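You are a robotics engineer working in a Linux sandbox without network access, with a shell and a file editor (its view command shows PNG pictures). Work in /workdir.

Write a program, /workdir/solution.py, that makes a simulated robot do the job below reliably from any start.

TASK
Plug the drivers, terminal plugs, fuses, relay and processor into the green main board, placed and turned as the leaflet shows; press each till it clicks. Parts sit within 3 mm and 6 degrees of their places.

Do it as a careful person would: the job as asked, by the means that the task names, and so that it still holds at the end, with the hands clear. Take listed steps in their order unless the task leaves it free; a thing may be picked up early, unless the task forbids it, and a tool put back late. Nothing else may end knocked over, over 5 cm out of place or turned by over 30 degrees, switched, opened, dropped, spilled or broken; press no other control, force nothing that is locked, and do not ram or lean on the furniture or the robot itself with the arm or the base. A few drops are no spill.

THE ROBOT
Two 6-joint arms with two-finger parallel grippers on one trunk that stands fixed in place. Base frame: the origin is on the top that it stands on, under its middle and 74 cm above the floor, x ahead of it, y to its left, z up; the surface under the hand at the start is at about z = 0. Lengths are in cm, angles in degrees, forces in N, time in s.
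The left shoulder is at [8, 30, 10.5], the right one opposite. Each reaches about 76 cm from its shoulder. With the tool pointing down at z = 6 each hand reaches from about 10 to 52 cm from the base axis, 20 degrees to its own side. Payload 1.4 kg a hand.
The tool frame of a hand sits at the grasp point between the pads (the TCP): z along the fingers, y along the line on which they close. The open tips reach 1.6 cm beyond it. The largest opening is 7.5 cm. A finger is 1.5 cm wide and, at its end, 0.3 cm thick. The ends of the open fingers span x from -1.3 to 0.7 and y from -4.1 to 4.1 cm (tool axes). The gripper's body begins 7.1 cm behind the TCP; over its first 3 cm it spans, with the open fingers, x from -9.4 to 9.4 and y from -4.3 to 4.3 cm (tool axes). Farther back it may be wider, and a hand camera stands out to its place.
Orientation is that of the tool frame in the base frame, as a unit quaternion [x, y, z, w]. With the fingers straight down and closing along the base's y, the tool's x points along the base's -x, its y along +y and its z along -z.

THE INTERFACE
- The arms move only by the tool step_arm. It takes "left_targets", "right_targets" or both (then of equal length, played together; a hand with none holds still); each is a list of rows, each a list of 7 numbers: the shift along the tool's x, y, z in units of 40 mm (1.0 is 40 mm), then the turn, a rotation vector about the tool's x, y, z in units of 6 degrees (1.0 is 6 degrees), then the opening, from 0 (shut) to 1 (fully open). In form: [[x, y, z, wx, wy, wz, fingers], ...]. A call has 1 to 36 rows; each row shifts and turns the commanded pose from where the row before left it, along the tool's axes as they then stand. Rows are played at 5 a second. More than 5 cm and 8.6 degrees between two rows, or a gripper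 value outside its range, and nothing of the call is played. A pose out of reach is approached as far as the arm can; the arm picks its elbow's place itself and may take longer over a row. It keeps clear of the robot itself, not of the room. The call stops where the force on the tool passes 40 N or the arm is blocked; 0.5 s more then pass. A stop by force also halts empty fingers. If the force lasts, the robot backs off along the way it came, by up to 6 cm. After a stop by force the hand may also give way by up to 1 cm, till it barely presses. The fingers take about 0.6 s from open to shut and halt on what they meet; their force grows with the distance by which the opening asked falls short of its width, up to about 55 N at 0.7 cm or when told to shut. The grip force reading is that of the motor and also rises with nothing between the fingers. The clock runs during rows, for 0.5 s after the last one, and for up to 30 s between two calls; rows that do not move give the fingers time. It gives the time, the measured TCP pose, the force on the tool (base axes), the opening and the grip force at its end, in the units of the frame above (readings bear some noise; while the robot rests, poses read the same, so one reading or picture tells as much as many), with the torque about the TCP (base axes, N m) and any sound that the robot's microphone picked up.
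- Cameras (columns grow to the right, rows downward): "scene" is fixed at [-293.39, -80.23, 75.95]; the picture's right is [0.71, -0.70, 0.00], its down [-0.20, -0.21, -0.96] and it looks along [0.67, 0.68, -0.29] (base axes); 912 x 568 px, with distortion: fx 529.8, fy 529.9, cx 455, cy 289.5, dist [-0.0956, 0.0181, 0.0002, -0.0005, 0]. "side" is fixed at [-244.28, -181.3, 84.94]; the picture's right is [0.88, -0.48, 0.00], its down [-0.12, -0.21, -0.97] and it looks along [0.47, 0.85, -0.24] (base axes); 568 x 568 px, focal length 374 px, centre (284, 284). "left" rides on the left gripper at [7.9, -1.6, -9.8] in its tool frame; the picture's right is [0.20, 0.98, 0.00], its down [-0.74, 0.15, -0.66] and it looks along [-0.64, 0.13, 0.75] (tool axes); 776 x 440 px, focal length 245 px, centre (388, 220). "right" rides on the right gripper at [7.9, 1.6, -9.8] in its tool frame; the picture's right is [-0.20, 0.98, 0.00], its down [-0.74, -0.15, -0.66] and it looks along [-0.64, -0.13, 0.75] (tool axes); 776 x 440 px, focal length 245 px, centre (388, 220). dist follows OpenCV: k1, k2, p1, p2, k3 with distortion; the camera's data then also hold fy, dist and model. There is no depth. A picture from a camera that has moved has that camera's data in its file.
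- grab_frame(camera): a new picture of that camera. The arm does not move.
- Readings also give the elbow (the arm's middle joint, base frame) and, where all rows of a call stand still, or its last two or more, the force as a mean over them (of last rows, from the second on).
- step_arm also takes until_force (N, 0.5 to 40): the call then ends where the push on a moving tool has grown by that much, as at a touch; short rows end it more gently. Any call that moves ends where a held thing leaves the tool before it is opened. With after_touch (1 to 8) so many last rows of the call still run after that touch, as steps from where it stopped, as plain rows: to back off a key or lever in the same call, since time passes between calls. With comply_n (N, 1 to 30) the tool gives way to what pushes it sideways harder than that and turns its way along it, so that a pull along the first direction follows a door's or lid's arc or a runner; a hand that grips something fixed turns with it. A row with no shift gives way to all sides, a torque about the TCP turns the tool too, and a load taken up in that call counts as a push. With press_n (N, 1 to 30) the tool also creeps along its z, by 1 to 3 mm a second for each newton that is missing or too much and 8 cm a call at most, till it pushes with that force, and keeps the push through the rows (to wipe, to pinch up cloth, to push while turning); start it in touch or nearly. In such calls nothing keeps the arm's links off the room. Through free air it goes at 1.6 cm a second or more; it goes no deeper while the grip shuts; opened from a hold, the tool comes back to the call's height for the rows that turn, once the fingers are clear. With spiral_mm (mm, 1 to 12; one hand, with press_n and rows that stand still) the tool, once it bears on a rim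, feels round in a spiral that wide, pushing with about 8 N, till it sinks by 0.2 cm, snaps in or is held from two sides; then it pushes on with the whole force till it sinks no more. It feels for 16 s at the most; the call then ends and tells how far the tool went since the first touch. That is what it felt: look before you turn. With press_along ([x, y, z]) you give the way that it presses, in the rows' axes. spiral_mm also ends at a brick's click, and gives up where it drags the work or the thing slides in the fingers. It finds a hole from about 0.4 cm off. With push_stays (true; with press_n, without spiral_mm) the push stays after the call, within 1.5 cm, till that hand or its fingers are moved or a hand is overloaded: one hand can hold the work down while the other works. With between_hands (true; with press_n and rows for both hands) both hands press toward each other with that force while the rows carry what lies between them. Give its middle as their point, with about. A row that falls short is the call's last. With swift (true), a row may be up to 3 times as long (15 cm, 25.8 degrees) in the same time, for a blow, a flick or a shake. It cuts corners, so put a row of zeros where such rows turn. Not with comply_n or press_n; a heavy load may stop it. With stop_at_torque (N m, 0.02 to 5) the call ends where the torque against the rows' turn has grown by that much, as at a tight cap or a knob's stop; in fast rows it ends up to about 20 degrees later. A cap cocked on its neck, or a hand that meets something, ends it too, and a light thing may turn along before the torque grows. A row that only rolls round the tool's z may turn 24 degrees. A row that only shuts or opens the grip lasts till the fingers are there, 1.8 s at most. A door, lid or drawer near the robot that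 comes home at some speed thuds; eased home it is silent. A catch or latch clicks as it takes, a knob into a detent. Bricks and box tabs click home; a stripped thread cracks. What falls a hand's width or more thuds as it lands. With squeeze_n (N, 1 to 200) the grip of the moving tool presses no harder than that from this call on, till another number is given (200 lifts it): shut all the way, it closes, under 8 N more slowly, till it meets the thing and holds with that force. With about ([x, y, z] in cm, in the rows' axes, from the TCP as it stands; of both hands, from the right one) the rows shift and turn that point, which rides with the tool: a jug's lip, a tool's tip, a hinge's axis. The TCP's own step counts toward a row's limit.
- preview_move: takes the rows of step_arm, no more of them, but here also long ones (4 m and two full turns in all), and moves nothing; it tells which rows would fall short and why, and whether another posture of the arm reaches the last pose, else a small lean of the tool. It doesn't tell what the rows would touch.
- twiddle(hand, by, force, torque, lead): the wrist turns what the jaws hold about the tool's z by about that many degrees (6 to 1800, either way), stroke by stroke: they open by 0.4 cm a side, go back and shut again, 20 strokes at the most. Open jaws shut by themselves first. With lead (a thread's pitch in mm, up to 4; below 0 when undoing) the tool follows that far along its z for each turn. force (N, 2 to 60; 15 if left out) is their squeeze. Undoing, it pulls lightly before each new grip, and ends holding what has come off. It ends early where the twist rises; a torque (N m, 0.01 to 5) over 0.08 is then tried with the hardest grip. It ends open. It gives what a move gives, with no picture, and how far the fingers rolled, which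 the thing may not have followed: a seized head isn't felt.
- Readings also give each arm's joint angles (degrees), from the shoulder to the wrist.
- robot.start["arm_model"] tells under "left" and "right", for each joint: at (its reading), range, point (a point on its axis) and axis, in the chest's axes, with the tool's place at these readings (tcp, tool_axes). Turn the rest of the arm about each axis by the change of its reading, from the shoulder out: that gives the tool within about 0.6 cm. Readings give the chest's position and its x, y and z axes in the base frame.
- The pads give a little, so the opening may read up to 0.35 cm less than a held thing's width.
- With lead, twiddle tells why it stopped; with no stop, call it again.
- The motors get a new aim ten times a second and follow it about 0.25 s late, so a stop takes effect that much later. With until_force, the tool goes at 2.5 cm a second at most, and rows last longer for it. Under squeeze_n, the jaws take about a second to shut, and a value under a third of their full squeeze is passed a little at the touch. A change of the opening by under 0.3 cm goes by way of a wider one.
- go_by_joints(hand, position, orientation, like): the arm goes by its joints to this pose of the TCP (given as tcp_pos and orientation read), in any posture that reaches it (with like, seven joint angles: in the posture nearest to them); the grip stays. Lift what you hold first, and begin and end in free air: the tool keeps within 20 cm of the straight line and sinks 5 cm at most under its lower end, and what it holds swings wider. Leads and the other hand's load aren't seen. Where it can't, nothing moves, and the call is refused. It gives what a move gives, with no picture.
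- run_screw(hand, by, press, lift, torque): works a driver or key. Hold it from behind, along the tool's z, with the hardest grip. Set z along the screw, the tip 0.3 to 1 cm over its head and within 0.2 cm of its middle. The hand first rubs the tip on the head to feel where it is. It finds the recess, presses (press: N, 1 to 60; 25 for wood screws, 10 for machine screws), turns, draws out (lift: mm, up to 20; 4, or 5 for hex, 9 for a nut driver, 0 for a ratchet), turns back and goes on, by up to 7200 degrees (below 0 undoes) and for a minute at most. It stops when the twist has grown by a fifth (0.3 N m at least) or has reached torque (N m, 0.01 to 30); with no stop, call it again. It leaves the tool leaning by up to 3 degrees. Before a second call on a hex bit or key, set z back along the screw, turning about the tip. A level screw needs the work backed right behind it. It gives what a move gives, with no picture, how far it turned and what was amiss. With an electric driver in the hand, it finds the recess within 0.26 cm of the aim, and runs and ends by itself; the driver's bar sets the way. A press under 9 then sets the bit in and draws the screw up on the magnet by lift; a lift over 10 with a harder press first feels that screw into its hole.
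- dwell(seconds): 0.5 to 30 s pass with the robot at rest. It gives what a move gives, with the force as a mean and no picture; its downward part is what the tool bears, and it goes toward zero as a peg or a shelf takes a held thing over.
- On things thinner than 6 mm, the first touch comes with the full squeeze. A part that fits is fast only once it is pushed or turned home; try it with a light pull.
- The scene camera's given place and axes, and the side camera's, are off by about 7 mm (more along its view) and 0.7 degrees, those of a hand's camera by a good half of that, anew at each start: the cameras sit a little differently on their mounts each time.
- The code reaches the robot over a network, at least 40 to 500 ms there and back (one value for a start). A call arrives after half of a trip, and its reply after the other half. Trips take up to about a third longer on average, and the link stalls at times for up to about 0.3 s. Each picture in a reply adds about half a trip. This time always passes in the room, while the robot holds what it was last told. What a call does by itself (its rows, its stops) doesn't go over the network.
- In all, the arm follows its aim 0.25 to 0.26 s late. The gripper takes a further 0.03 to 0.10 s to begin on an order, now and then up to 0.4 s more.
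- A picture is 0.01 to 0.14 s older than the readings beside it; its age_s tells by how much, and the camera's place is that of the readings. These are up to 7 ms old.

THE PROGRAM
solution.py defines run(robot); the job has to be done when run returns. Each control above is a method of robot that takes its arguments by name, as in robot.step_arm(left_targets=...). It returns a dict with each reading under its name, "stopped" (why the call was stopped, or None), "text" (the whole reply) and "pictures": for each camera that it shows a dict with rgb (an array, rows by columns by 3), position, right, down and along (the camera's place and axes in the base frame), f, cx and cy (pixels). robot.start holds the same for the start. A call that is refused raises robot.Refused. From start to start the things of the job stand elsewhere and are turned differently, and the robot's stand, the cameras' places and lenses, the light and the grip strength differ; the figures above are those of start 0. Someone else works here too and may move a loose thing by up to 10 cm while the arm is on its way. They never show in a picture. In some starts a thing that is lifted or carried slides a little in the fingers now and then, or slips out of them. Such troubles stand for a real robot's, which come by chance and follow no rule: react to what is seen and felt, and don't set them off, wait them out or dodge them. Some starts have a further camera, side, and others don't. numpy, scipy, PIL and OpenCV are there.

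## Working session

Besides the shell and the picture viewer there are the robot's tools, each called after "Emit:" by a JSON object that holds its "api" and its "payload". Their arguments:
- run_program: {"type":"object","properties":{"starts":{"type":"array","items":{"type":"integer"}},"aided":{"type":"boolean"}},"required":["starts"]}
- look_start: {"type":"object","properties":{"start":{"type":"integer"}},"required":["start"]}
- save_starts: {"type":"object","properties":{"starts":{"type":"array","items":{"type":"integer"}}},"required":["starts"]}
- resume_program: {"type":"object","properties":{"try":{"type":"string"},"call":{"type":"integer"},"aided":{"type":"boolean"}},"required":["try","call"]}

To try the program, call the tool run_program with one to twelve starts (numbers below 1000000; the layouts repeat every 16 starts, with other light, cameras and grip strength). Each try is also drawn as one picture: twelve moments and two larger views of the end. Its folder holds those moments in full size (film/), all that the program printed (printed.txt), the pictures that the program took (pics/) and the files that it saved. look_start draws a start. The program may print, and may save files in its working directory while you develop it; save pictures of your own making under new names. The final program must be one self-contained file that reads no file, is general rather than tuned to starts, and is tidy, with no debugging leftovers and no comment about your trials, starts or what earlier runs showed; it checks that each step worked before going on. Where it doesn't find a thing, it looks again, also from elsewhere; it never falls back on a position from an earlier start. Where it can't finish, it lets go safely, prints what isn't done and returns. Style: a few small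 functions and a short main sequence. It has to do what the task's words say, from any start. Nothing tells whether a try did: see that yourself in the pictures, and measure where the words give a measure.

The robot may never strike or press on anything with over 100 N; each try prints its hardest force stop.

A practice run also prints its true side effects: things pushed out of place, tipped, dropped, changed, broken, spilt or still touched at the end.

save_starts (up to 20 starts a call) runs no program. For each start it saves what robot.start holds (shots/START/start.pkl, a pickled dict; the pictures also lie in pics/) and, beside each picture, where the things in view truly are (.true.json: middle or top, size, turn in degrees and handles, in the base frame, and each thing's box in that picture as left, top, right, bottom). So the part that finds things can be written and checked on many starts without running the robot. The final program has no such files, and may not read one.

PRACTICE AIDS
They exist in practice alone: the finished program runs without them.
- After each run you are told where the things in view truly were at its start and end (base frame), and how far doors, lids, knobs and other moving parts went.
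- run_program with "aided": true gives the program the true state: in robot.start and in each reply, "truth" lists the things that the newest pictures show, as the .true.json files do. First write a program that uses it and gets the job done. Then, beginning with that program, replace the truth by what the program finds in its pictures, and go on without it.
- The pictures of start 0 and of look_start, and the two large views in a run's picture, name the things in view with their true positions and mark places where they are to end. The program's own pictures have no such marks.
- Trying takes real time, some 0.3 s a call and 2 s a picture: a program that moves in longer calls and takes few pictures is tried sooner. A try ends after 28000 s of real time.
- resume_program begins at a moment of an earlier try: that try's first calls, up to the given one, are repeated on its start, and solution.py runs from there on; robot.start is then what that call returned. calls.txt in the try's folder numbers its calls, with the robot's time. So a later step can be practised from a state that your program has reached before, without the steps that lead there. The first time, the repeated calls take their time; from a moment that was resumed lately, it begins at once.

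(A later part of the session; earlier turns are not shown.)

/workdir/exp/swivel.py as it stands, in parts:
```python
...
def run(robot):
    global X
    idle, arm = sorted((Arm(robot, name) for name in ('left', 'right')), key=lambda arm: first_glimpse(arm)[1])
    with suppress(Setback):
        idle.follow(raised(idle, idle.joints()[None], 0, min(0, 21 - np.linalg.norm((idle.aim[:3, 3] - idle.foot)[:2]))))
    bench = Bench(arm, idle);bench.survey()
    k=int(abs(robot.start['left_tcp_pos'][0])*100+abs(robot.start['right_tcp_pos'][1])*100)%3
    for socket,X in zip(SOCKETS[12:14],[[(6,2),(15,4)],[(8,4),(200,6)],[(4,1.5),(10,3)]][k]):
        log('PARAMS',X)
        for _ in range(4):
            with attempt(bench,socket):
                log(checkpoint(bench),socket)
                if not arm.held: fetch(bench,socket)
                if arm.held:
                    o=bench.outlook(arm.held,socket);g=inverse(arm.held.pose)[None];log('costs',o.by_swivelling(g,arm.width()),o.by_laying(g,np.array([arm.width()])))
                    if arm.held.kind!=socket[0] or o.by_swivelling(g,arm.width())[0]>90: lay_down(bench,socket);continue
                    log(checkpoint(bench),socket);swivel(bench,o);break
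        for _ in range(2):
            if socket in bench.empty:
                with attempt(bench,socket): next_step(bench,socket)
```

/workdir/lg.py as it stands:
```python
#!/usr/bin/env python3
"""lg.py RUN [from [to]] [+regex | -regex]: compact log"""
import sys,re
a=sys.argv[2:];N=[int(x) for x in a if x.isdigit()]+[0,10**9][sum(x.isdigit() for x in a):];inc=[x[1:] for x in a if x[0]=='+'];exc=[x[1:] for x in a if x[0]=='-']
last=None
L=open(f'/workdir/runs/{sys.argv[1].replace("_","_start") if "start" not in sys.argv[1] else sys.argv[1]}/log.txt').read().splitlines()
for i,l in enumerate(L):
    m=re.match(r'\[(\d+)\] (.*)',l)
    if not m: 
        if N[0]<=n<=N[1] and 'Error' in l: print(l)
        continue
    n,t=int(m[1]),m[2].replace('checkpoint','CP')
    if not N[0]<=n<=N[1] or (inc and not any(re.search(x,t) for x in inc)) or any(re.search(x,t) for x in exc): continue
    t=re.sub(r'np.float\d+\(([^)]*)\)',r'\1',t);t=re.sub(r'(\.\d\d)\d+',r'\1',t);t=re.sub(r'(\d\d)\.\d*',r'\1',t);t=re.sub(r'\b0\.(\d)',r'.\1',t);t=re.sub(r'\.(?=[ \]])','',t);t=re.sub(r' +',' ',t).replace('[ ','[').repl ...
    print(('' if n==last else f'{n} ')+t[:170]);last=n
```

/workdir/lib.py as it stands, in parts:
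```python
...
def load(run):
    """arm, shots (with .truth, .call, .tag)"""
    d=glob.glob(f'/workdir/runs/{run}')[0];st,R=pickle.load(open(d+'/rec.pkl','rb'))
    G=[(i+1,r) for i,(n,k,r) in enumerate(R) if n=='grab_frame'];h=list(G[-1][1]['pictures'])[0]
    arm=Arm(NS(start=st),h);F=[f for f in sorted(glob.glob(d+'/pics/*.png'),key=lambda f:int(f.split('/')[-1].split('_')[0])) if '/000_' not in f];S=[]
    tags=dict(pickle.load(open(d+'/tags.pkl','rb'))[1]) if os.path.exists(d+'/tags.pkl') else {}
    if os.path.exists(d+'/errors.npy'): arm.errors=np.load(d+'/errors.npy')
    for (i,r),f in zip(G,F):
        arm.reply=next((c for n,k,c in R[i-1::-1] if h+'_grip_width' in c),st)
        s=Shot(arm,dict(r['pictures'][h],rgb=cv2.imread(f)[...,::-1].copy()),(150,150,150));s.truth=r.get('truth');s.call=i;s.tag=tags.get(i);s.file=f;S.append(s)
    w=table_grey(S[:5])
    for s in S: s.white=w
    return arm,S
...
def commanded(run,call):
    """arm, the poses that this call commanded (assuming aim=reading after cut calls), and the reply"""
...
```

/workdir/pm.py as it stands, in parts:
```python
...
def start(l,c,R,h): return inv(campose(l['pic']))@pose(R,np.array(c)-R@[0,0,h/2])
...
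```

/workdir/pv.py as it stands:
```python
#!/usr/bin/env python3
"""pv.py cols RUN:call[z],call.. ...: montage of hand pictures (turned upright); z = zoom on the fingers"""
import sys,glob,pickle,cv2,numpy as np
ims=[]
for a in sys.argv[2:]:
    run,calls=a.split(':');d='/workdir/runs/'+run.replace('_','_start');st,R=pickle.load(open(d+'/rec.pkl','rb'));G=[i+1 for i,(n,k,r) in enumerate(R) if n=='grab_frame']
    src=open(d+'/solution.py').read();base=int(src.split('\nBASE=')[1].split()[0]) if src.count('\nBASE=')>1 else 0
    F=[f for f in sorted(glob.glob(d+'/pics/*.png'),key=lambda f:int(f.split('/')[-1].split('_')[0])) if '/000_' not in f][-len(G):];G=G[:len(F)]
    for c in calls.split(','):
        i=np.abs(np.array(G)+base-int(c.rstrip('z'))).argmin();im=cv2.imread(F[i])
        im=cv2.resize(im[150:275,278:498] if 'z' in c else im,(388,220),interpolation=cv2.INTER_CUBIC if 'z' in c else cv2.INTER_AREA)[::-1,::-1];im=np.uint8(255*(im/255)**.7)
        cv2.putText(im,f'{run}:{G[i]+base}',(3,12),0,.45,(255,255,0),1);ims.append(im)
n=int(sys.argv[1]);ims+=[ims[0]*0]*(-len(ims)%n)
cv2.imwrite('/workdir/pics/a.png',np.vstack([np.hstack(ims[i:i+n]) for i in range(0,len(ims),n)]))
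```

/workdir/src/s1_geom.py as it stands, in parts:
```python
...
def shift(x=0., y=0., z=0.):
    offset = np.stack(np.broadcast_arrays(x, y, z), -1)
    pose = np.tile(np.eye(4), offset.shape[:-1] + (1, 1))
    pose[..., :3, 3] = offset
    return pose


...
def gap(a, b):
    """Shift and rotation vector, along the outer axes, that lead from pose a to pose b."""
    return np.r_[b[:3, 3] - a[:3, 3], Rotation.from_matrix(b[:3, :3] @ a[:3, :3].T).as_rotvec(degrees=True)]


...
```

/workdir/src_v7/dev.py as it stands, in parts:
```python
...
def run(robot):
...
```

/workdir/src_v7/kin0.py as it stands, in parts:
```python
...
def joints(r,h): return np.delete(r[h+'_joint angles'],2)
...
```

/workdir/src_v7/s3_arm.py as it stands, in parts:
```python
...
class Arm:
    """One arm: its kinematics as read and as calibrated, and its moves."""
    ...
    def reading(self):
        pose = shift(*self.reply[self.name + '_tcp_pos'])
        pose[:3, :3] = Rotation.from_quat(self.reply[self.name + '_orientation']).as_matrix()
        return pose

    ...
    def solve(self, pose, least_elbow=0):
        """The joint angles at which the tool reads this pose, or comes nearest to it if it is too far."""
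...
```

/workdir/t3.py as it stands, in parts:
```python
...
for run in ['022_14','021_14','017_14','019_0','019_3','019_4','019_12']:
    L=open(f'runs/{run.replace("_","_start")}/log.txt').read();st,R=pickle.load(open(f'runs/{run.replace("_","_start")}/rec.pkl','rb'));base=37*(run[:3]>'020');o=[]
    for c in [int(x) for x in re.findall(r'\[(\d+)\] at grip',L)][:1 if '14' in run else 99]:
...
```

```bash
cd /workdir && ./lg.py 043_59 332 417 '+grip' | cut -c1-200; echo; ./lg.py 043_86 483 560 '-upset|leaflet|stock.*False' | cut -c1-200; echo; ./lg.py 043_57 143 165 '-upset|leaflet|stock.*False' | cut -c1-200; echo; ./lg.py 043_73 146 170 '-upset|leaflet|stock.*False' | cut -c1-200; ./pv.py 3 043_59:338,344,375,380 043_86:489,518 043_57:149 043_73:152 043_62:492
```

```text
332 grip 45 17 [5 -68 11 19 -.12 -.19 .98] tilt 22 [22 0 135 65 101 17]
336 grip 45 17 [5 110 11 17 -.17 -.13 .97] tilt 22 [22 0 136 65 101 15]
341 at grip [.03 .04 .01 .09 0 -.08]
369 grip 44 16 [2 121 -13 7.59 -.27 .14 1.03] tilt 31 [48 4 138 67 104 -36]
373 grip 45 17 [0 121 -13 9.53 -.25 .14 1.02] tilt 30 [48 3 138 66 104 -36]
377 at grip [.12 -.02 -.04 -.17 -.08 -.1]
405 grip 48 20 [5 -76 6.2 18 -.12 0 1.08] tilt 13 [11 -8 138 62 95 18]
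409 grip 47 20 [5 103 7.67 17 -.21 .02 1.12] tilt 14 [11 -7 138 63 96 19]
414 at grip [.09 .03 -.03 -.24 .05 -.25]

483 check .77 [-.02 -.03 .04 -1.35 -.61 -.08] d [0 0 -.06] tilt 0/0 dyaw 0
CP 483 t=1558 ('relay', .8, -4.8)
grip 385 148 [3 -119 4.13 -5.76 -1.57 -.02 1.04] tilt 65 [-69 77 30 4 83 -81]
512 stock relay .18 [44 -100 1.4] True relay at [44 -99 2.97] r 79 up [.54 .79 .3] yaw -94 sh .67 cv .91 | d [22 -51 1.06] tilt 73/115 dyaw -172
stock processor .21 [22 -65 1.4] True processor at [22 -67 .91] r 41 up [.01 .03 1] yaw -81 sh .93 cv .43 | d [.16 -.23 -.05] tilt 2/0 dyaw 1
SETBACK the part is no longer where it was 
CP 512 t=1639 ('relay', .8, -4.8)
grip 535 334 [1 12 5.55 -.34 .29 0 1.06] tilt 65 [-66 74 30 12 57 -55]
541 stock relay .2 [22 -47 1.4] True relay at [22 -47 1.86] r 24 up [.91 0 -.41] yaw 78 sh .86 cv .33 | d [.02 -.18 -.09] tilt 115/115 dyaw -0
stock processor .3 [21 -65 1.4] True processor at [22 -67 .9] r 41 up [-.01 0 1] yaw -82 sh .93 cv .32 | d [-.12 -.21 .02] tilt 0/0 dyaw -0
SETBACK the part is no longer where it was 
CP 541 t=1741 ('relay', .8, -4.8)
grip 21 .2 [0 114 0 0 .6 0 1.1] tilt .53 [-54 3 124 50 92 50]
545 stock relay .32 [22 -48 1.4] True relay at [21 -47 1.67] r 24 up [.08 -.98 -.19] yaw -14 sh .57 cv .64 | d [-.16 -.27 -.27] tilt 101/115 dyaw -93
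grip 34 5.72 [3 75 0 0 .15 0 1.1] tilt 26 [-40 -16 140 37 113 66]
547 last look [.19 .2 .03 -.17 .11 1.4] relay at [22 -47 1.78] r 24 up [.08 -.98 -.2] yaw -13 sh .70 cv .47 | d [0 -.06 -.16] tilt 102/115 dyaw -91
549 at grip [-.06 .06 .02 .09 .08 .1]
552 hold [-.31 .07 -.11] moved .32 share .69 width 2.73 tilt 101/113 dyaw -99
hold slid [-.52 .03 .11] .71 .02
CP 552 t=1791 ('relay', .8, -4.8)
seat [300] True [-158 37 169 44 70 9]
rest 22 up [0 -.61 .79] [38 -31] [-21 39 90 74 61 50]
554 hold [-.11 -.02 .05] moved .05 share .37 width 2.73 tilt 38/50 dyaw 89
hold slid [-.21 -.04 .21] .37 .01
558 laid relay at [38 -30 1.47] r 32 up [0 -.61 .79] yaw 15 sh .00 cv .00 | d [.43 -1.41 .01] tilt 38/90 dyaw -90
CP 558 t=1809 ('relay', .8, -4.8)
grip 7.52 6.3 [0 -3 0 0 -.45 0 1.1] tilt 37 [20 22 107 49 128 7]

143 check .72 [.01 -.01 .01 .84 -.21 .22] d [0 0 -.01] tilt 0/0 dyaw 0
CP 143 t=445 ('plug', 6.60, 5.8)
grip 14 13 [0 3 0 0 .45 0 1.1] tilt 3.0 [-36 60 36 78 93 -106]
grip 41 1.45 [1 69 0 0 0 0 1.1] tilt 21 [-35 -1 127 33 106 47]
147 stock plug .18 [45 -64 1.4] True plug at [45 -64 1.36] r 52 up [.01 0 1] yaw 72 sh .95 cv .54 | d [.1 -.05 .06] tilt 1/0 dyaw -0
grip 11 10 [0 6 0 0 .3 0 1.1] tilt 6.0 [-35 59 38 76 96 -104]
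150 last look [.26 -.21 .11 -.14 .31 -.17] plug at [45 -64 1.26] r 52 up [0 0 1] yaw 72 sh .93 cv .45 | d [.37 -.26 -.04] tilt 0/0 dyaw -0
154 SETBACK something is in the way of the fingers 
CP 154 t=503 ('plug', 6.60, 5.8)
grip 41 1.45 [1 69 0 0 0 0 1.1] tilt 21 [-35 -1 127 33 106 47]
grip 22 21 [0 6 0 0 .3 0 1.1] tilt 6.0 [-35 59 38 76 96 -104]
159 stock plug .22 [45 -64 1.4] True plug at [45 -64 1.3] r 52 up [0 .01 1] yaw 72 sh .95 cv .65 | d [.02 -.1 0] tilt 0/0 dyaw 0
grip 21 20 [0 6 0 0 .3 0 1.1] tilt 6.0 [-35 59 39 75 96 -105]
162 last look [.41 -.04 .12 -.1 .41 -.4] plug at [45 -64 1.28] r 52 up [0 .01 1] yaw 72 sh .93 cv .56 | d [.43 -.15 -.02] tilt 0/0 dyaw -0

146 check .87 [0 .01 .01 .17 -.38 .3] d [0 0 -.01] tilt 0/0 dyaw 0
CP 146 t=573 ('plug', 2.20, 5.8)
grip 42 2.15 [3 75 0 0 0 0 1.1] tilt 15 [-38 2 124 37 100 43]
grip 10 9.44 [0 3 0 0 .45 0 1.1] tilt 3.0 [-35 59 39 76 93 -106]
grip 40 .2 [1 63 0 0 .6 0 1.1] tilt 27 [-27 22 101 43 64 -70]
151 stock plug .21 [45 -64 1.4] True plug at [45 -64 1.61] r 52 up [-.01 .01 1] yaw 72 sh .91 cv .63 | d [.09 -.23 .39] tilt 1/0 dyaw -0
grip 17 16 [0 3 0 0 .45 0 1.1] tilt 3.0 [-36 62 33 79 93 -105]
154 last look [.27 .04 .1 -.21 .36 .45] plug at [45 -64 1.26] r 52 up [-.01 0 1] yaw 72 sh .88 cv .59 | d [.36 -.19 .03] tilt 0/0 dyaw 0
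158 SETBACK something is in the way of the fingers 
CP 158 t=631 ('plug', 2.20, 5.8)
grip 42 2.15 [3 75 0 0 0 0 1.1] tilt 15 [-38 2 124 37 100 43]
grip 40 .2 [1 63 0 0 .6 0 1.1] tilt 27 [-27 22 101 43 64 -70]
grip 33 .38 [3 -30 0 0 .75 0 1.1] tilt 30 [-43 41 73 33 78 -21]
162 stock plug .25 [45 -64 1.4] True plug at [45 -64 1.29] r 52 up [.01 1 .03] yaw 72 sh .82 cv .92 | d [-.2 -.16 .67] tilt 88/90 dyaw 0
grip 40 .46 [3 -126 0 0 .6 0 1.1] tilt 37 [-44 36 84 19 74 -20]
164 last look [-.13 .09 -.19 -.07 -.01 -.4] plug at [45 -64 1.1] r 52 up [.01 1 .03] yaw 72 sh .82 cv .71 | d [-.33 -.08 .48] tilt 88/90 dyaw -0
166 at grip [-.12 .03 -.02 -.05 0 .09]
169 hold [.01 .01 .07] moved .06 share .82 width 2.14 tilt 89/91 dyaw 0
CP 169 t=677 ('plug', 2.20, 5.8)
seat [300] True [-5 90 60 152 93 -175]
rest 40 up [0 1 0] [37 -36] [-16 -1 134 9 72 -25]
```

View /workdir/pics/a.png

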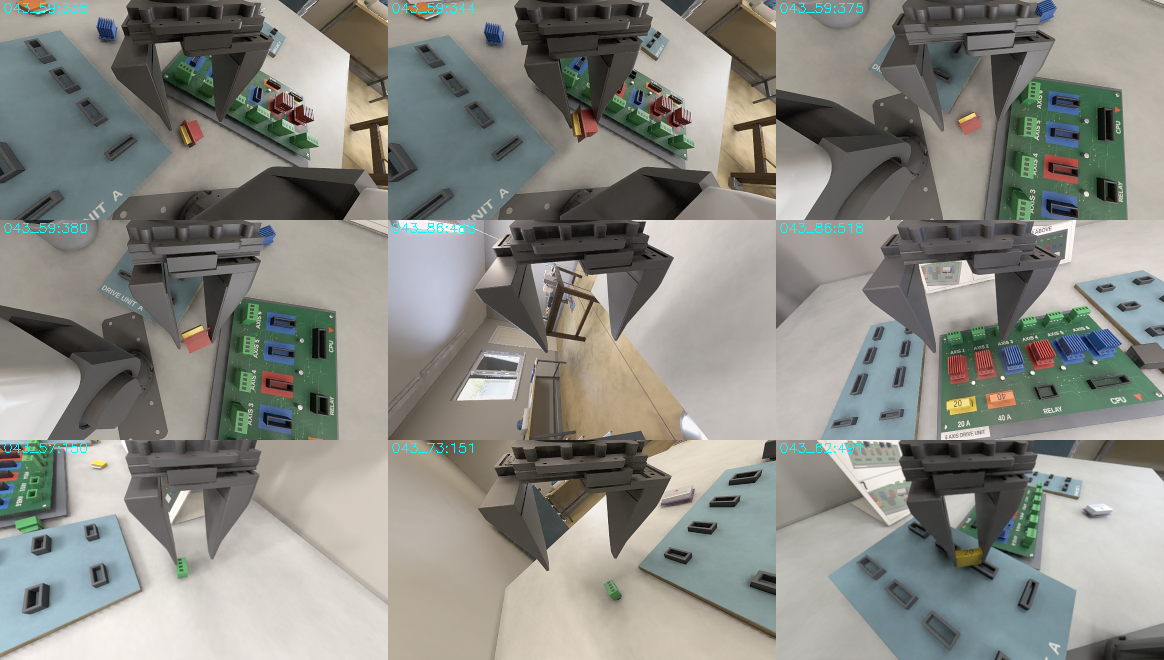

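```bash
cd /workdir && export OMP_NUM_THREADS=1 && cat > t49.py <<'E'
from lib import *
for run,calls in(('043_57',(149,151,152,153,154,161,163,164,165)),('043_73',(153,155,156,157,158))):
    st,R=pickle.load(open(f'runs/{run.replace("_","_start")}/rec.pkl','rb'))
    for c in calls:
        n,k,r=R[c-1]
        if n=='grab_frame': continue
        arm,P,r=commanded(run,c);print(run,c,n,'cmd',arm.solve(P[-1]).round(1),'got',arm.joints().round(1),gap(P[-1],arm.reading())[:3],r['right_ft_force'],r['right_tcp_pos'])
E
python3 - < t49.py; grep -h "something is in the way" runs/0{36,37,40,43}_*/log.txt | wc -l; grep "something is in the way" -B4 runs/0{36,37,40}_*/log.txt | grep -E "grip |way" | cut -c1-220
```

```text
043_57 149 go_by_joints cmd [ -34.5   57.8   32.3   80.4   96.  -104.5] got [ -34.5   58.4   31.8   76.7   96.  -104.3] [ 1.26 -0.9   0.05] [2.4, -1.9, -0.3] [48.25, -66.3, 7.64]
043_57 151 step_arm cmd [ -34.6   61.4   32.3   78.7   96.  -104.5] got [ -34.6   60.    33.8   76.6   96.  -104.7] [ 0.42 -0.29  0.63] [-9.1, 6.5, -1.6] [47.66, -65.96, 5.06]
043_57 152 step_arm cmd [ -34.6   61.    33.7   77.7   96.  -104.5] got [ -34.6   61.    32.9   76.5   96.  -104.7] [ 0.59 -0.43  0.47] [-7.4, 5.2, -2.2] [47.84, -66.11, 4.62]
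043_57 153 step_arm cmd [ -34.6   59.7   36.8   76.8   95.8 -104.4] got [ -34.7   60.4   36.1   77.4   96.  -104.4] [-0.13 -0.03 -0.31] [-10.7, 7.5, -3.1] [46.66, -65.37, 3.5]
043_57 154 step_arm cmd [ -34.5   61.    33.2   78.1   96.  -104.4] got [ -34.6   62.    31.4   76.7   96.  -104.4] [ 0.82 -0.67  0.12] [11.3, -7.5, 0.8] [48.1, -66.26, 4.45]
043_57 161 go_by_joints cmd [ -34.6   57.3   33.3   79.9   96.  -104.9] got [ -34.7   57.    34.4   77.6   96.1 -104.8] [ 0.39 -0.39 -0.16] [-3.1, 2.2, -3.1] [47.29, -65.85, 7.43]
043_57 163 step_arm cmd [ -34.4   61.1   32.9   78.5   96.  -104.7] got [ -34.4   60.7   33.2   76.4   96.2 -104.5] [ 0.6  -0.43  0.38] [10.6, -6.9, 1.1] [47.91, -65.97, 4.83]
043_57 164 step_arm cmd [ -34.4   60.7   34.2   77.5   95.9 -104.7] got [ -34.4   60.7   33.9   76.8   96.  -104.7] [ 0.31 -0.16  0.18] [-3.8, 2.0, -2.1] [47.63, -65.72, 4.35]
043_57 165 step_arm cmd [ -34.5   60.7   34.4   77.9   95.9 -104.7] got [ -34.5   60.5   35.5   77.3   95.9 -104.6] [-0.11  0.02 -0.31] [-5.6, 3.2, -3.2] [46.97, -65.41, 3.72]
043_73 153 go_by_joints cmd [ -35.5   55.5   36.8   77.1   93.  -105.4] got [ -35.6   55.8   35.7   77.6   93.1 -105.4] [ 0.01 -0.16  0.25] [-11.4, 7.2, -3.2] [46.99, -65.68, 7.56]
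043_73 155 step_arm cmd [ -35.3   62.6   30.    80.8   93.  -105.2] got [ -35.4   61.4   31.4   76.6   93.1 -105.3] [ 1.09 -0.88  0.77] [-2.4, 1.4, -1.1] [48.23, -66.31, 4.79]
043_73 156 step_arm cmd [ -35.4   62.9   30.    80.5   93.  -105.2] got [ -35.3   63.1   29.8   75.6   92.9 -105.2] [ 1.66 -1.16  0.35] [9.2, -6.1, 0.5] [48.89, -66.66, 4.12]
043_73 157 step_arm cmd [ -35.2   59.7   36.5   78.2   92.8 -105.2] got [ -35.2   59.5   36.5   77.5   93.  -105. ] [ 0.23 -0.18  0.15] [10.8, -7.7, 2.0] [46.84, -65.05, 3.78]
043_73 158 step_arm cmd [ -35.4   62.5   31.    80.7   92.8 -105.3] got [ -35.3   62.7   30.1   75.1   92.9 -105.2] [ 2.08 -1.47  0.78] [-9.7, 5.8, -4.4] [49.04, -66.72, 4.42]
17
runs/040_start36/log.txt:[365] SETBACK something is in the way of the hand 
runs/040_start36/log.txt:[369] SETBACK something is in the way of the hand 
runs/040_start36/log.txt:[373] SETBACK something is in the way of the hand 
runs/040_start36/log.txt:[376] SETBACK something is in the way of the hand 
runs/040_start36/log.txt:[398] SETBACK something is in the way of the hand 
runs/040_start36/log.txt:[403] SETBACK something is in the way of the hand 
runs/040_start36/log.txt:[407] SETBACK something is in the way of the hand 
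runs/040_start36/log.txt:[412] SETBACK something is in the way of the hand 
runs/040_start36/log.txt:[417] SETBACK something is in the way of the hand 
runs/040_start36/log.txt:[422] SETBACK something is in the way of the hand 
runs/040_start36/log.txt:[426] SETBACK something is in the way of the hand 
runs/040_start36/log.txt:[448] SETBACK something is in the way of the hand 
runs/040_start36/log.txt:[451] SETBACK something is in the way of the hand 
runs/040_start36/log.txt:[455] SETBACK something is in the way of the hand 
runs/040_start36/log.txt:[459] SETBACK something is in the way of the hand 
```

```bash
cd /workdir && export OMP_NUM_THREADS=1 && cat > t49.py <<'E'
from lib import *
rows=[]
for d in sorted(glob.glob('runs/04[03]_*/rec.pkl')+glob.glob('runs/037_*/rec.pkl')):
    st,R=pickle.load(open(d,'rb'));h=[k for n,k,r in R if n=='grab_frame'][0]['camera'];arm=Arm(NS(start=st),h)
    for i,(n,k,r) in enumerate(R):
        if h+'_tcp_pos' not in r: continue
        arm.reply=r;q=arm.joints()
        if q[3]>75:
            c=None
            if n=='go_by_joints':
                aim=shift(*k['position']);aim[:3,:3]=Rotation.from_quat(k['orientation']).as_matrix();c=arm.solve(aim)
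            rows.append((q[3],d[5:-8],i+1,q.round(),np.round(r[h+'_joint angles']),c if c is None else (c-q).round(1)))
print(len(rows),np.histogram([r[0] for r in rows],np.arange(75,90))[0])
for r in sorted(rows,key=lambda r:-r[0])[:12]: print(*r)
print()
for r in rows:
    if r[-1] is not None: print(*r)
st=pickle.load(open('shots/9/start.pkl','rb'));print([j['range'] for j in st['arm_model']['right']['joints']] if 'joints' in st['arm_model']['right'] else st['arm_model']['right'])
E
python3 - < t49.py | cut -c1-250
```

```text
1795 [278 295 230 164 150 157 148 120 101  77  53  21   1   0]
87.23006617059028 037_start16 228 [-9. 32. 97. 87. 69. 28.] [-9. 32.  0. 97. 87. 69. 28.] None
86.90645887928308 037_start26 650 [ 6. 38. 80. 87. 71. 38.] [ 6. 38.  0. 80. 87. 71. 38.] None
86.72656522780392 037_start16 224 [-10.  31.  97.  87.  69.  28.] [-10.  32.   0.  97.  87.  68.  28.] None
86.71397564770916 037_start16 225 [-10.  31.  98.  87.  68.  27.] [-10.  31.   0.  98.  87.  68.  28.] None
86.60979993626395 037_start16 220 [-10.  31.  97.  87.  68.  28.] [-10.  31.   0.  97.  87.  68.  28.] None
86.56673102935898 037_start16 217 [-10.  31.  98.  87.  68.  27.] [-10.  31.   0.  98.  87.  68.  27.] None
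86.5608819254521 037_start16 229 [-10.  32.  98.  87.  69.  28.] [-10.  32.   0.  98.  87.  69.  28.] None
86.50292776309462 037_start16 226 [-10.  31.  98.  87.  69.  27.] [-10.  31.   0.  98.  86.  69.  27.] None
86.49424374461458 037_start16 221 [-10.  31.  98.  86.  69.  28.] [-10.  31.   0.  98.  86.  68.  28.] None
86.47609802273863 037_start16 216 [-9. 31. 98. 86. 68. 28.] [-9. 31.  0. 98. 86. 68. 28.] None
86.37235818506831 037_start16 222 [-10.  31.  98.  86.  69.  27.] [-10.  31.   0.  98.  86.  68.  27.] None
86.2920271136997 040_start45 216 [ 32.  26. 111.  86. 109. -19.] [ 32.  26.   0. 111.  86. 109. -19.] None

80.67646100904469 037_start16 3 [ 2. 26. 75. 81. 90.  1.] [ 2. 26.  0. 75. 81. 90.  0.] [ 0.1  0.   0.  -0.1  0.  -0.1]
76.63785727837873 037_start16 147 [60. 24. 97. 77. 69. 50.] [60. 24.  0. 97. 77. 69. 50.] [ 0.2  0.3  0.1 -0.2  0.2 -0.1]
83.44737269757269 037_start16 345 [  1.  43.  60.  83.  97. -55.] [  2.  43.   0.  61.  83.  97. -55.] [ 0.1  0.6 -0.4  0.1 -0.2 -0.1]
76.66119112918169 037_start20 3 [-61.  21.  81.  77.  91. -62.] [-61.  22.   0.  81.  77.  91. -62.] [ 0.1  0.2 -0.2  0.1  0.   0. ]
77.0304696194315 037_start22 3 [-61.  21.  81.  77.  91. -62.] [-61.  21.   0.  80.  77.  90. -62.] [ 0.1  0.3 -0.   0.  -0.   0. ]
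85.00044293057533 037_start22 391 [  59.   43.   68.   85.   39. -113.] [  59.   43.    0.   68.   85.   39. -113.] [ 0.1  0.1 -0.1 -0.  -0.3  0. ]
79.40904583893175 037_start22 472 [ 54.   4. 124.  79. 110. -29.] [ 54.   4.   0. 124.  79. 110. -29.] [-0.1  0.3  0.2 -0.1  0.5  0.1]
78.46715039405213 037_start25 3 [-61.  21.  79.  78.  91. -62.] [-61.  21.   0.  79.  78.  90. -62.] [ 0.2  0.3 -0.3  0.3 -0.   0.1]
80.62867214171266 037_start25 36 [  34.   38.   44.   81.  116. -104.] [  34.   38.    0.   44.   81.  116. -104.] [-0.1 -0.3 -0.2  1.1 -0.3  0.1]
76.31255860614695 037_start25 143 [ -34.   59.   32.   76.   99. -104.] [ -34.   59.    0.   32.   76.   99. -104.] [ 0.2  0.7 -1.8  6.1  0.1 -0.1]
83.6931397224479 037_start25 315 [-6. 24. 99. 84. 93. -3.] [-6. 24.  0. 99. 84. 93. -3.] [-0.1  0.1  0.2  2.1 -0.1 -0.2]
76.18087951776229 037_start25 386 [ 40.  56.  35.  76.  86. -34.] [ 40.  56.   0.  35.  76.  85. -34.] [-0.1 -0.5 -0.4  3.2 -0.3 -0.3]
76.73325539350093 037_start26 3 [-61.  21.  82.  77.  91. -62.] [-61.  21.   0.  82.  77.  90. -62.] [ 0.2  0.3 -0.2  0.   0.  -0.1]
78.11742806420449 037_start26 97 [-20.  20.  72.  78.  43. 108.] [-20.  20.   0.  72.  78.  43. 108.] [ 0.2  0.1  0.2 -0.3 -0.3  0.2]
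78.52965692824533 037_start26 149 [ 28.  38.  69.  79.  62. -94.] [ 28.  38.   0.  69.  79.  62. -94.] [ 0.1  0.3 -0.3  0.2 -0.2 -0. ]
78.12564666356904 037_start26 311 [-11.  54.  38.  78.  90.   1.] [-11.  54.   0.  38.  78.  90.   1.] [-0.2 -0.6  0.4 -0.3 -0.   0.1]
76.94399368975479 037_start27 3 [-61.  21.  81.  77.  90. -62.] [-61.  21.   0.  81.  77.  90. -62.] [ 0.2  0.4 -0.5  0.3 -0.   0.1]
81.3639559135782 037_start27 626 [-10.  61.  31.  81.  75. 107.] [-10.  62.   0.  31.  81.  76. 107.] [-0.3 -0.7  1.9 -1.2 -0.3  0.1]
77.36364601537952 037_start28 3 [-61.  22.  80.  77.  91. -62.] [-61.  22.   0.  80.  77.  91. -62.] [ 0.2  0.2 -0.3  0.2  0.   0.1]
83.08159021888692 037_start28 67 [ 7. 56. 35. 83. 94. 50.] [ 7. 56.  0. 35. 83. 94. 50.] [-0.1  0.2  0.1  1.4  0.3  0.3]
82.55430854601556 037_start28 314 [ 10.   4. 125.  83.  96. -26.] [ 10.   4.   0. 125.  83.  96. -26.] [ 0.1 -0.1  0.1 -0.3  0.5  0.4]
77.7040077206455 037_start28 361 [-40.  44.  56.  78.  93.   3.] [-40.  44.   0.  56.  78.  93.   3.] [ 0.  -0.2  0.1  0.  -0.   0.1]
82.58982139279028 037_start28 662 [-20.  31.  78.  83.  88.  15.] [-20.  31.   0.  78.  83.  88.  15.] [ 0.  -0.2 -0.   0.1 -0.4  0.1]
78.10923890934902 037_start30 3 [-61.  22.  79.  78.  90. -62.] [-61.  22.   0.  80.  78.  90. -62.] [ 0.1  0.3 -0.1  0.1 -0.  -0.1]
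80.31495021533128 037_start30 38 [ -4.   3. 108.  80. 129. -75.] [ -4.   3.   0. 108.  80. 129. -75.] [ 0.2  0.2 -0.3  0.3  0.4  0.3]
77.07342388208365 037_start30 201 [-24.  59.  39.  77.  55. 106.] [-24.  59.   0.  39.  77.  56. 106.] [-0.1 -0.3 -0.4  0.2 -0.3  0.2]
75.80884052560322 037_start30 424 [71. 24. 83. 76. 97. 77.] [71. 24.  0. 83. 76. 97. 77.] [ 0.   0.3 -0.2  0.2 -0.4 -0.1]
82.35746005144084 037_start30 494 [-45.  24.  54.  82.  77.  74.] [-45.  24.   0.  54.  82.  77.  74.] [-0.  -0.6  0.8 -0.6  0.3 -0.3]
78.57745949568528 037_start30 497 [-30.  43.  50.  79.  43. 101.] [-30.  43.   0.  50.  79.  43. 101.] [ 0.1  0.   0.7 -0.5 -0.4  0.4]
79.27897780643988 037_start30 808 [-50.  32.  83.  79.  76.  40.] [-50.  32.   0.  83.  79.  76.  40.] [-0.1  0.8 -0.5  0.3 -0.4 -0.5]
79.90344115259637 040_start33 3 [-61.  22.  77.  80.  91. -62.] [-61.  22.   0.  77.  80.  91. -62.] [ 0.2  0.1  0.1 -0.1  0.1  0.2]
81.64984818575928 040_start33 97 [41. 49. 49. 82. 87. 64.] [41. 49.  0. 49. 82. 86. 64.] [-0.2  0.3 -0.2  0.1 -0.2 -0.3]
81.10861348982608 040_start33 230 [-3. 36. 69. 81. 84. 39.] [-3. 36.  0. 69. 81. 84. 39.] [ 0.1 -0.6  0.5 -0.5 -0.2 -0.1]
82.56378960187445 040_start33 285 [-19.  56.  39.  83. 102. -95.] [-18.  56.   0.  39.  83. 102. -94.] [ 0.2  0.5 -0.6  0.4  0.1  0.1]
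81.93443836601391 040_start34 3 [ 2. 26. 73. 82. 90.  1.] [ 2. 26.  0. 73. 82. 90.  0.] [ 0.1  0.3 -0.5  0.3  0.  -0.2]
81.55941245337726 040_start34 51 [  7.  52.  40.  82.  85. -36.] [  7.  52.   0.  39.  82.  84. -36.] [-0.  -0.3 -0.6  0.2 -0.2 -0.3]
82.75120023704878 040_start34 132 [12. 40. 62. 83. 83. 58.] [12. 40.  0. 62. 83. 83. 58.] [ 0.1 -0.4  0.4 -0.3  0.   0.2]
78.94725973869913 040_start35 3 [-61.  22.  78.  79.  91. -62.] [-61.  22.   0.  78.  79.  90. -62.] [0.3 0.3 0.1 0.  0.  0. ]
78.89438255706297 040_start36 3 [-61.  22.  78.  79.  91. -62.] [-61.  22.   0.  78.  79.  90. -62.] [ 0.2  0.4 -0.1  0.3 -0.   0. ]
85.35298372204251 040_start36 73 [-17.  51.  45.  85. 101. -69.] [-17.  51.   0.  45.  85. 101. -70.] [ 0.1  0.7 -0.7  0.6  0.1  0.3]
79.03219755573805 040_start36 94 [-24.  34.  64.  79.  77. -77.] [-24.  34.   0.  64.  79.  77. -77.] [-0.   0.5 -0.6  0.6 -0.2  0.5]
79.97907718107581 040_start36 120 [  -6.   45.   53.   80.   70. -102.] [  -6.   44.    0.   53.   80.   70. -102.] [-0.2  0.3 -0.6  0.3 -0.3 -0.3]
77.12090381342884 040_start36 671 [10. 42. 61. 77. 92. 22.] [10. 42.  0. 61. 77. 92. 22.] [ 0.  -0.6  0.1 -0.1 -0.   0.2]
79.27997772542481 040_start36 852 [32. 22. 73. 79. 59. 94.] [32. 22.  0. 73. 79. 59. 94.] [ 0.2  0.6 -0.7  0.7 -0.2 -0.2]
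82.70215107256772 040_start37 3 [ 2. 26. 72. 83. 90.  0.] [ 2. 26.  0. 72. 83. 90.  0.] [ 0.1  0.3 -0.3  0.2 -0.1 -0. ]
77.85172803273676 040_start37 218 [-17.  20.  72.  78.  43. 108.] [-17.  20.   0.  72.  78.  43. 108.] [ 0.2  0.2 -0.1 -0.  -0.3  0.4]
75.18466510039676 040_start37 286 [-22.  20.  63.  75.  72.  98.] [-22.  20.   0.  63.  75.  72.  98.] [-0.2  0.1 -0.2  0.3  0.1 -0.4]
80.22074015480452 040_start37 323 [-52.  39.  37.  80.  61. 107.] [-52.  39.   0.  37.  80.  61. 107.] [ 0.3 -0.7  1.4 -0.8 -0.4  0.5]
79.98704519438651 040_start37 326 [-4. 40. 42. 80. 54. 87.] [-4. 40.  0. 41. 80. 54. 87.] [ 0.1  0.4 -0.3  0.1 -0.2 -0.1]
77.52364910627352 040_start37 390 [-20.  37.  42.  78.  75.  89.] [-20.  37.   0.  42.  78.  75.  88.] [-0.1  0.7 -1.   0.5  0.1 -0.2]
80.82638902714409 040_start37 831 [ 36.  36.  48.  81.  80. 111.] [ 36.  36.   0.  48.  81.  80. 111.] [ 0.1 -0.1  0.3 -0.1 -0.4 -0.1]
77.746564005216 040_start37 934 [  4. -15. 115.  78. 134. -98.] [  4. -15.   0. 115.  78. 134. -98.] [ 0.  -0.  -0.1  0.3  0.4 -0. ]
76.28587959526175 040_start37 965 [ -45.   -8.  119.   76.  129. -104.] [ -45.   -8.    0.  119.   76.  129. -104.] [ 0.  -0.4  0.5 -0.2  0.6 -0.2]
79.27251001606736 040_start37 1386 [ 10.  19.  61.  79.  73. 107.] [ 10.  19.   0.  61.  79.  73. 107.] [ 0.   0.6 -0.9  0.7  0.4  0.2]
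77.3991027429247 040_start39 3 [ 2. 26. 78. 77. 90.  0.] [ 2. 26.  0. 78. 77. 90.  0.] [ 0.2  0.4 -0.3  0.1  0.  -0. ]
80.39482380660439 040_start39 299 [-12.  43.  61.  80.  94. -23.] [-12.  43.   0.  61.  80.  94. -23.] [ 0.  -0.3  0.4 -0.4 -0.3 -0.1]
80.86795848756213 040_start39 324 [ -0.  52.  44.  81.  92. -33.] [ -0.  52.   0.  44.  81.  92. -33.] [-0.1  0.5 -0.2  3.8  0.2  0.1]
76.74835576913182 040_start39 388 [  -2.   44.   37.   77.   70. -103.] [  -2.   44.    0.   37.   77.   70. -103.] [-0.1 -0.2  1.  -0.4 -0.3 -0.4]
80.4887838717948 040_start45 3 [-61.  22.  77.  80.  91. -62.] [-61.  22.   0.  77.  80.  90. -62.] [ 0.1  0.1  0.2 -0.  -0.   0.1]
76.62667260834834 040_start45 288 [  8.  34.  75.  77. 112. 100.] [  8.  34.   0.  75.  77. 112. 100.] [ 0.1  0.   0.1 -0.1  0.5  0.5]
83.08675226437717 040_start45 509 [-69.  22. 102.  83.  63.  47.] [-69.  22.   0. 102.  83.  63.  47.] [-0.2 -0.1  0.  -0.2 -0.2  0. ]
78.50152413391356 040_start45 529 [-40.  56.  35.  79. 104.  49.] [-40.  56.   0.  36.  78. 104.  49.] [ 0.1 -0.2  0.1 -0.1 -0.1  0. ]
82.80659731565572 040_start47 3 [ 2. 26. 72. 83. 90.  1.] [ 2. 26.  0. 72. 83. 90.  1.] [ 0.2  0.3 -0.1  0.1  0.  -0.1]
81.14592327788762 040_start47 461 [ 20.  58.  34.  81.  79. -50.] [ 20.  58.   0.  34.  81.  79. -50.] [ 0.2 -0.3  0.1 -0.2  0.2  0.2]
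83.94651229595289 043_start56 196 [-22.  49.  46.  84.  89. -53.] [-22.  49.   0.  46.  84.  89. -53.] [ 0.1  1.  -1.4  0.9  0.2  0.3]
80.0562216160304 043_start57 3 [-61.  21.  77.  80.  91. -62.] [-61.  21.   0.  77.  80.  90. -62.] [ 0.2  0.4 -0.3  0.2  0.1 -0. ]
81.18745000583743 043_start57 21 [-56.  -0. 124.  81.  56. 103.] [-56.  -0.   0. 124.  81.  56. 103.] [-0.1  0.  -0.   0.1 -1.   0.2]
76.72332256030813 043_start57 149 [ -34.   58.   32.   77.   96. -104.] [ -34.   58.    0.   32.   77.   96. -104.] [-0.  -0.6  0.5  3.7 -0.1 -0.1]
77.60654032342057 043_start57 161 [ -35.   57.   34.   78.   96. -105.] [ -35.   57.    0.   35.   77.   96. -105.] [ 0.   0.2 -1.2  2.3 -0.2 -0.1]
83.75765216345033 043_start57 325 [67. 31. 82. 84. 86. 75.] [67. 31.  0. 82. 84. 86. 75.] [ 0.2 -0.  -0.1  1.3  0.1  0.5]
75.22594884319791 043_start57 401 [ 39.  56.  34.  75.  85. -35.] [ 39.  56.   0.  34.  75.  85. -35.] [ 0.1  0.9 -1.1  4.7  0.1  0.2]
75.8595724175322 043_start57 520 [-32.  35.  89.  76.  56.  53.] [-32.  35.   0.  89.  76.  56.  53.] [-0.1 -0.3  0.4 -0.3 -0.4  0.1]
80.28696201599021 043_start59 3 [-61.  21.  77.  80.  90. -62.] [-61.  21.   0.  77.  80.  90. -62.] [ 0.2  0.7 -0.7  0.5  0.   0.1]
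78.73714686256432 043_start62 3 [-61.  21.  79.  79.  90. -62.] [-61.  22.   0.  79.  79.  90. -62.] [ 0.1  0.4 -0.5  0.3 -0.   0.1]
77.21108258074817 043_start62 506 [ -39.  -12.  125.   77.  133. -107.] [ -39.  -12.    0.  124.   77.  132. -106.] [ 0.  -0.2  0.3 -0.2  0.3 -0.4]
82.78355443512697 043_start63 3 [ 2. 26. 72. 83. 90.  0.] [ 2. 26.  0. 72. 83. 90.  0.] [ 0.1  0.2 -0.   0.   0.   0.1]
80.32626447319065 043_start63 515 [ 20.  57.  35.  80.  79. -49.] [ 20.  57.   0.  35.  80.  79. -49.] [-0.1  0.9 -1.2  0.7 -0.2 -0.2]
78.88669994438295 043_start68 3 [-61.  22.  78.  79.  91. -62.] [-61.  22.   0.  78.  79.  90. -62.] [ 0.2  0.2 -0.1  0.2 -0.   0.1]
82.07973722023345 043_start68 5 [-17.  -5. 103.  82.  80. -73.] [-17.  -5.   0. 103.  82.  80. -73.] [ 0.1 -0.4  0.4 -0.4 -0.2 -0.1]
79.39689704791905 043_start68 31 [19. 18. 65. 79. 71. 66.] [19. 18.  0. 66. 79. 70. 66.] [ 0.   0.3 -0.3  0.3 -0.5 -0. ]
78.53211277903145 043_start68 416 [  4.  34.  66.  79.  76. -92.] [  4.  34.   0.  66.  78.  76. -92.] [-0.2 -0.5  0.2 -0.2 -0.4 -0.2]
75.22324041902466 043_start68 447 [ 55. -28. 142.  75. 142. 101.] [ 55. -28.   0. 142.  75. 142. 102.] [-0.1  0.2  0.  -0.2  0.3  0.3]
80.24789339075365 043_start73 3 [-61.  21.  77.  80.  91. -62.] [-61.  21.   0.  77.  80.  90. -62.] [ 0.1  0.3 -0.2  0.1 -0.  -0. ]
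76.498928133379 043_start73 102 [  4.  14.  75.  76.  50. 105.] [  4.  14.   0.  75.  76.  50. 105.] [-0.2 -0.1 -0.1  0.  -0.1  0. ]
77.64549209673207 043_start73 153 [ -36.   56.   36.   78.   93. -105.] [ -36.   56.    0.   36.   77.   93. -105.] [ 0.1 -0.3  1.1 -0.5 -0.1 -0.1]
76.85335700846028 043_start86 3 [-61.  21.  81.  77.  90. -62.] [-61.  21.   0.  81.  77.  90. -62.] [ 0.2  0.4 -0.4  0.2  0.   0. ]
83.28050247732247 043_start86 322 [ 34.  53.  40.  83.  90. -17.] [ 34.  53.   0.  40.  83.  90. -17.] [-0.1  0.7 -0.9  0.7 -0.2 -0.1]
75.73804472983986 043_start86 402 [51. 56. 54. 76. 46. 81.] [51. 56.  0. 54. 76. 46. 81.] [ 0.2 -0.8  0.7 -0.5 -0.   0.3]
78.67117644114988 043_start86 522 [-48.  29.  62.  79.  55.  95.] [-48.  29.   0.  62.  79.  55.  95.] [-0.1 -0.2  0.4 -0.1  0.1  0.3]
78.08090117340069 043_start86 529 [-20.  27.  65.  78.  70. 103.] [-20.  27.   0.  65.  78.  70. 102.] [-0.2 -0.7  0.5 -0.4  0.1 -0.3]
{'at': [-62.21, 21.15, 0.0, 79.27, 78.5, 90.53, -62.07], 'range': [[-148.0, 173.0], [-88.0, 118.0], [0.0, 0.0], [2.0, 175.0], [-88.0, 88.0], [2.0, 178.0], [-118.0, 118.0]], 'point': [[6.0, -30.0, -4.09], [6.93, -31.77, 0.0], [6.93, -31.77, 0.0], [11.
```

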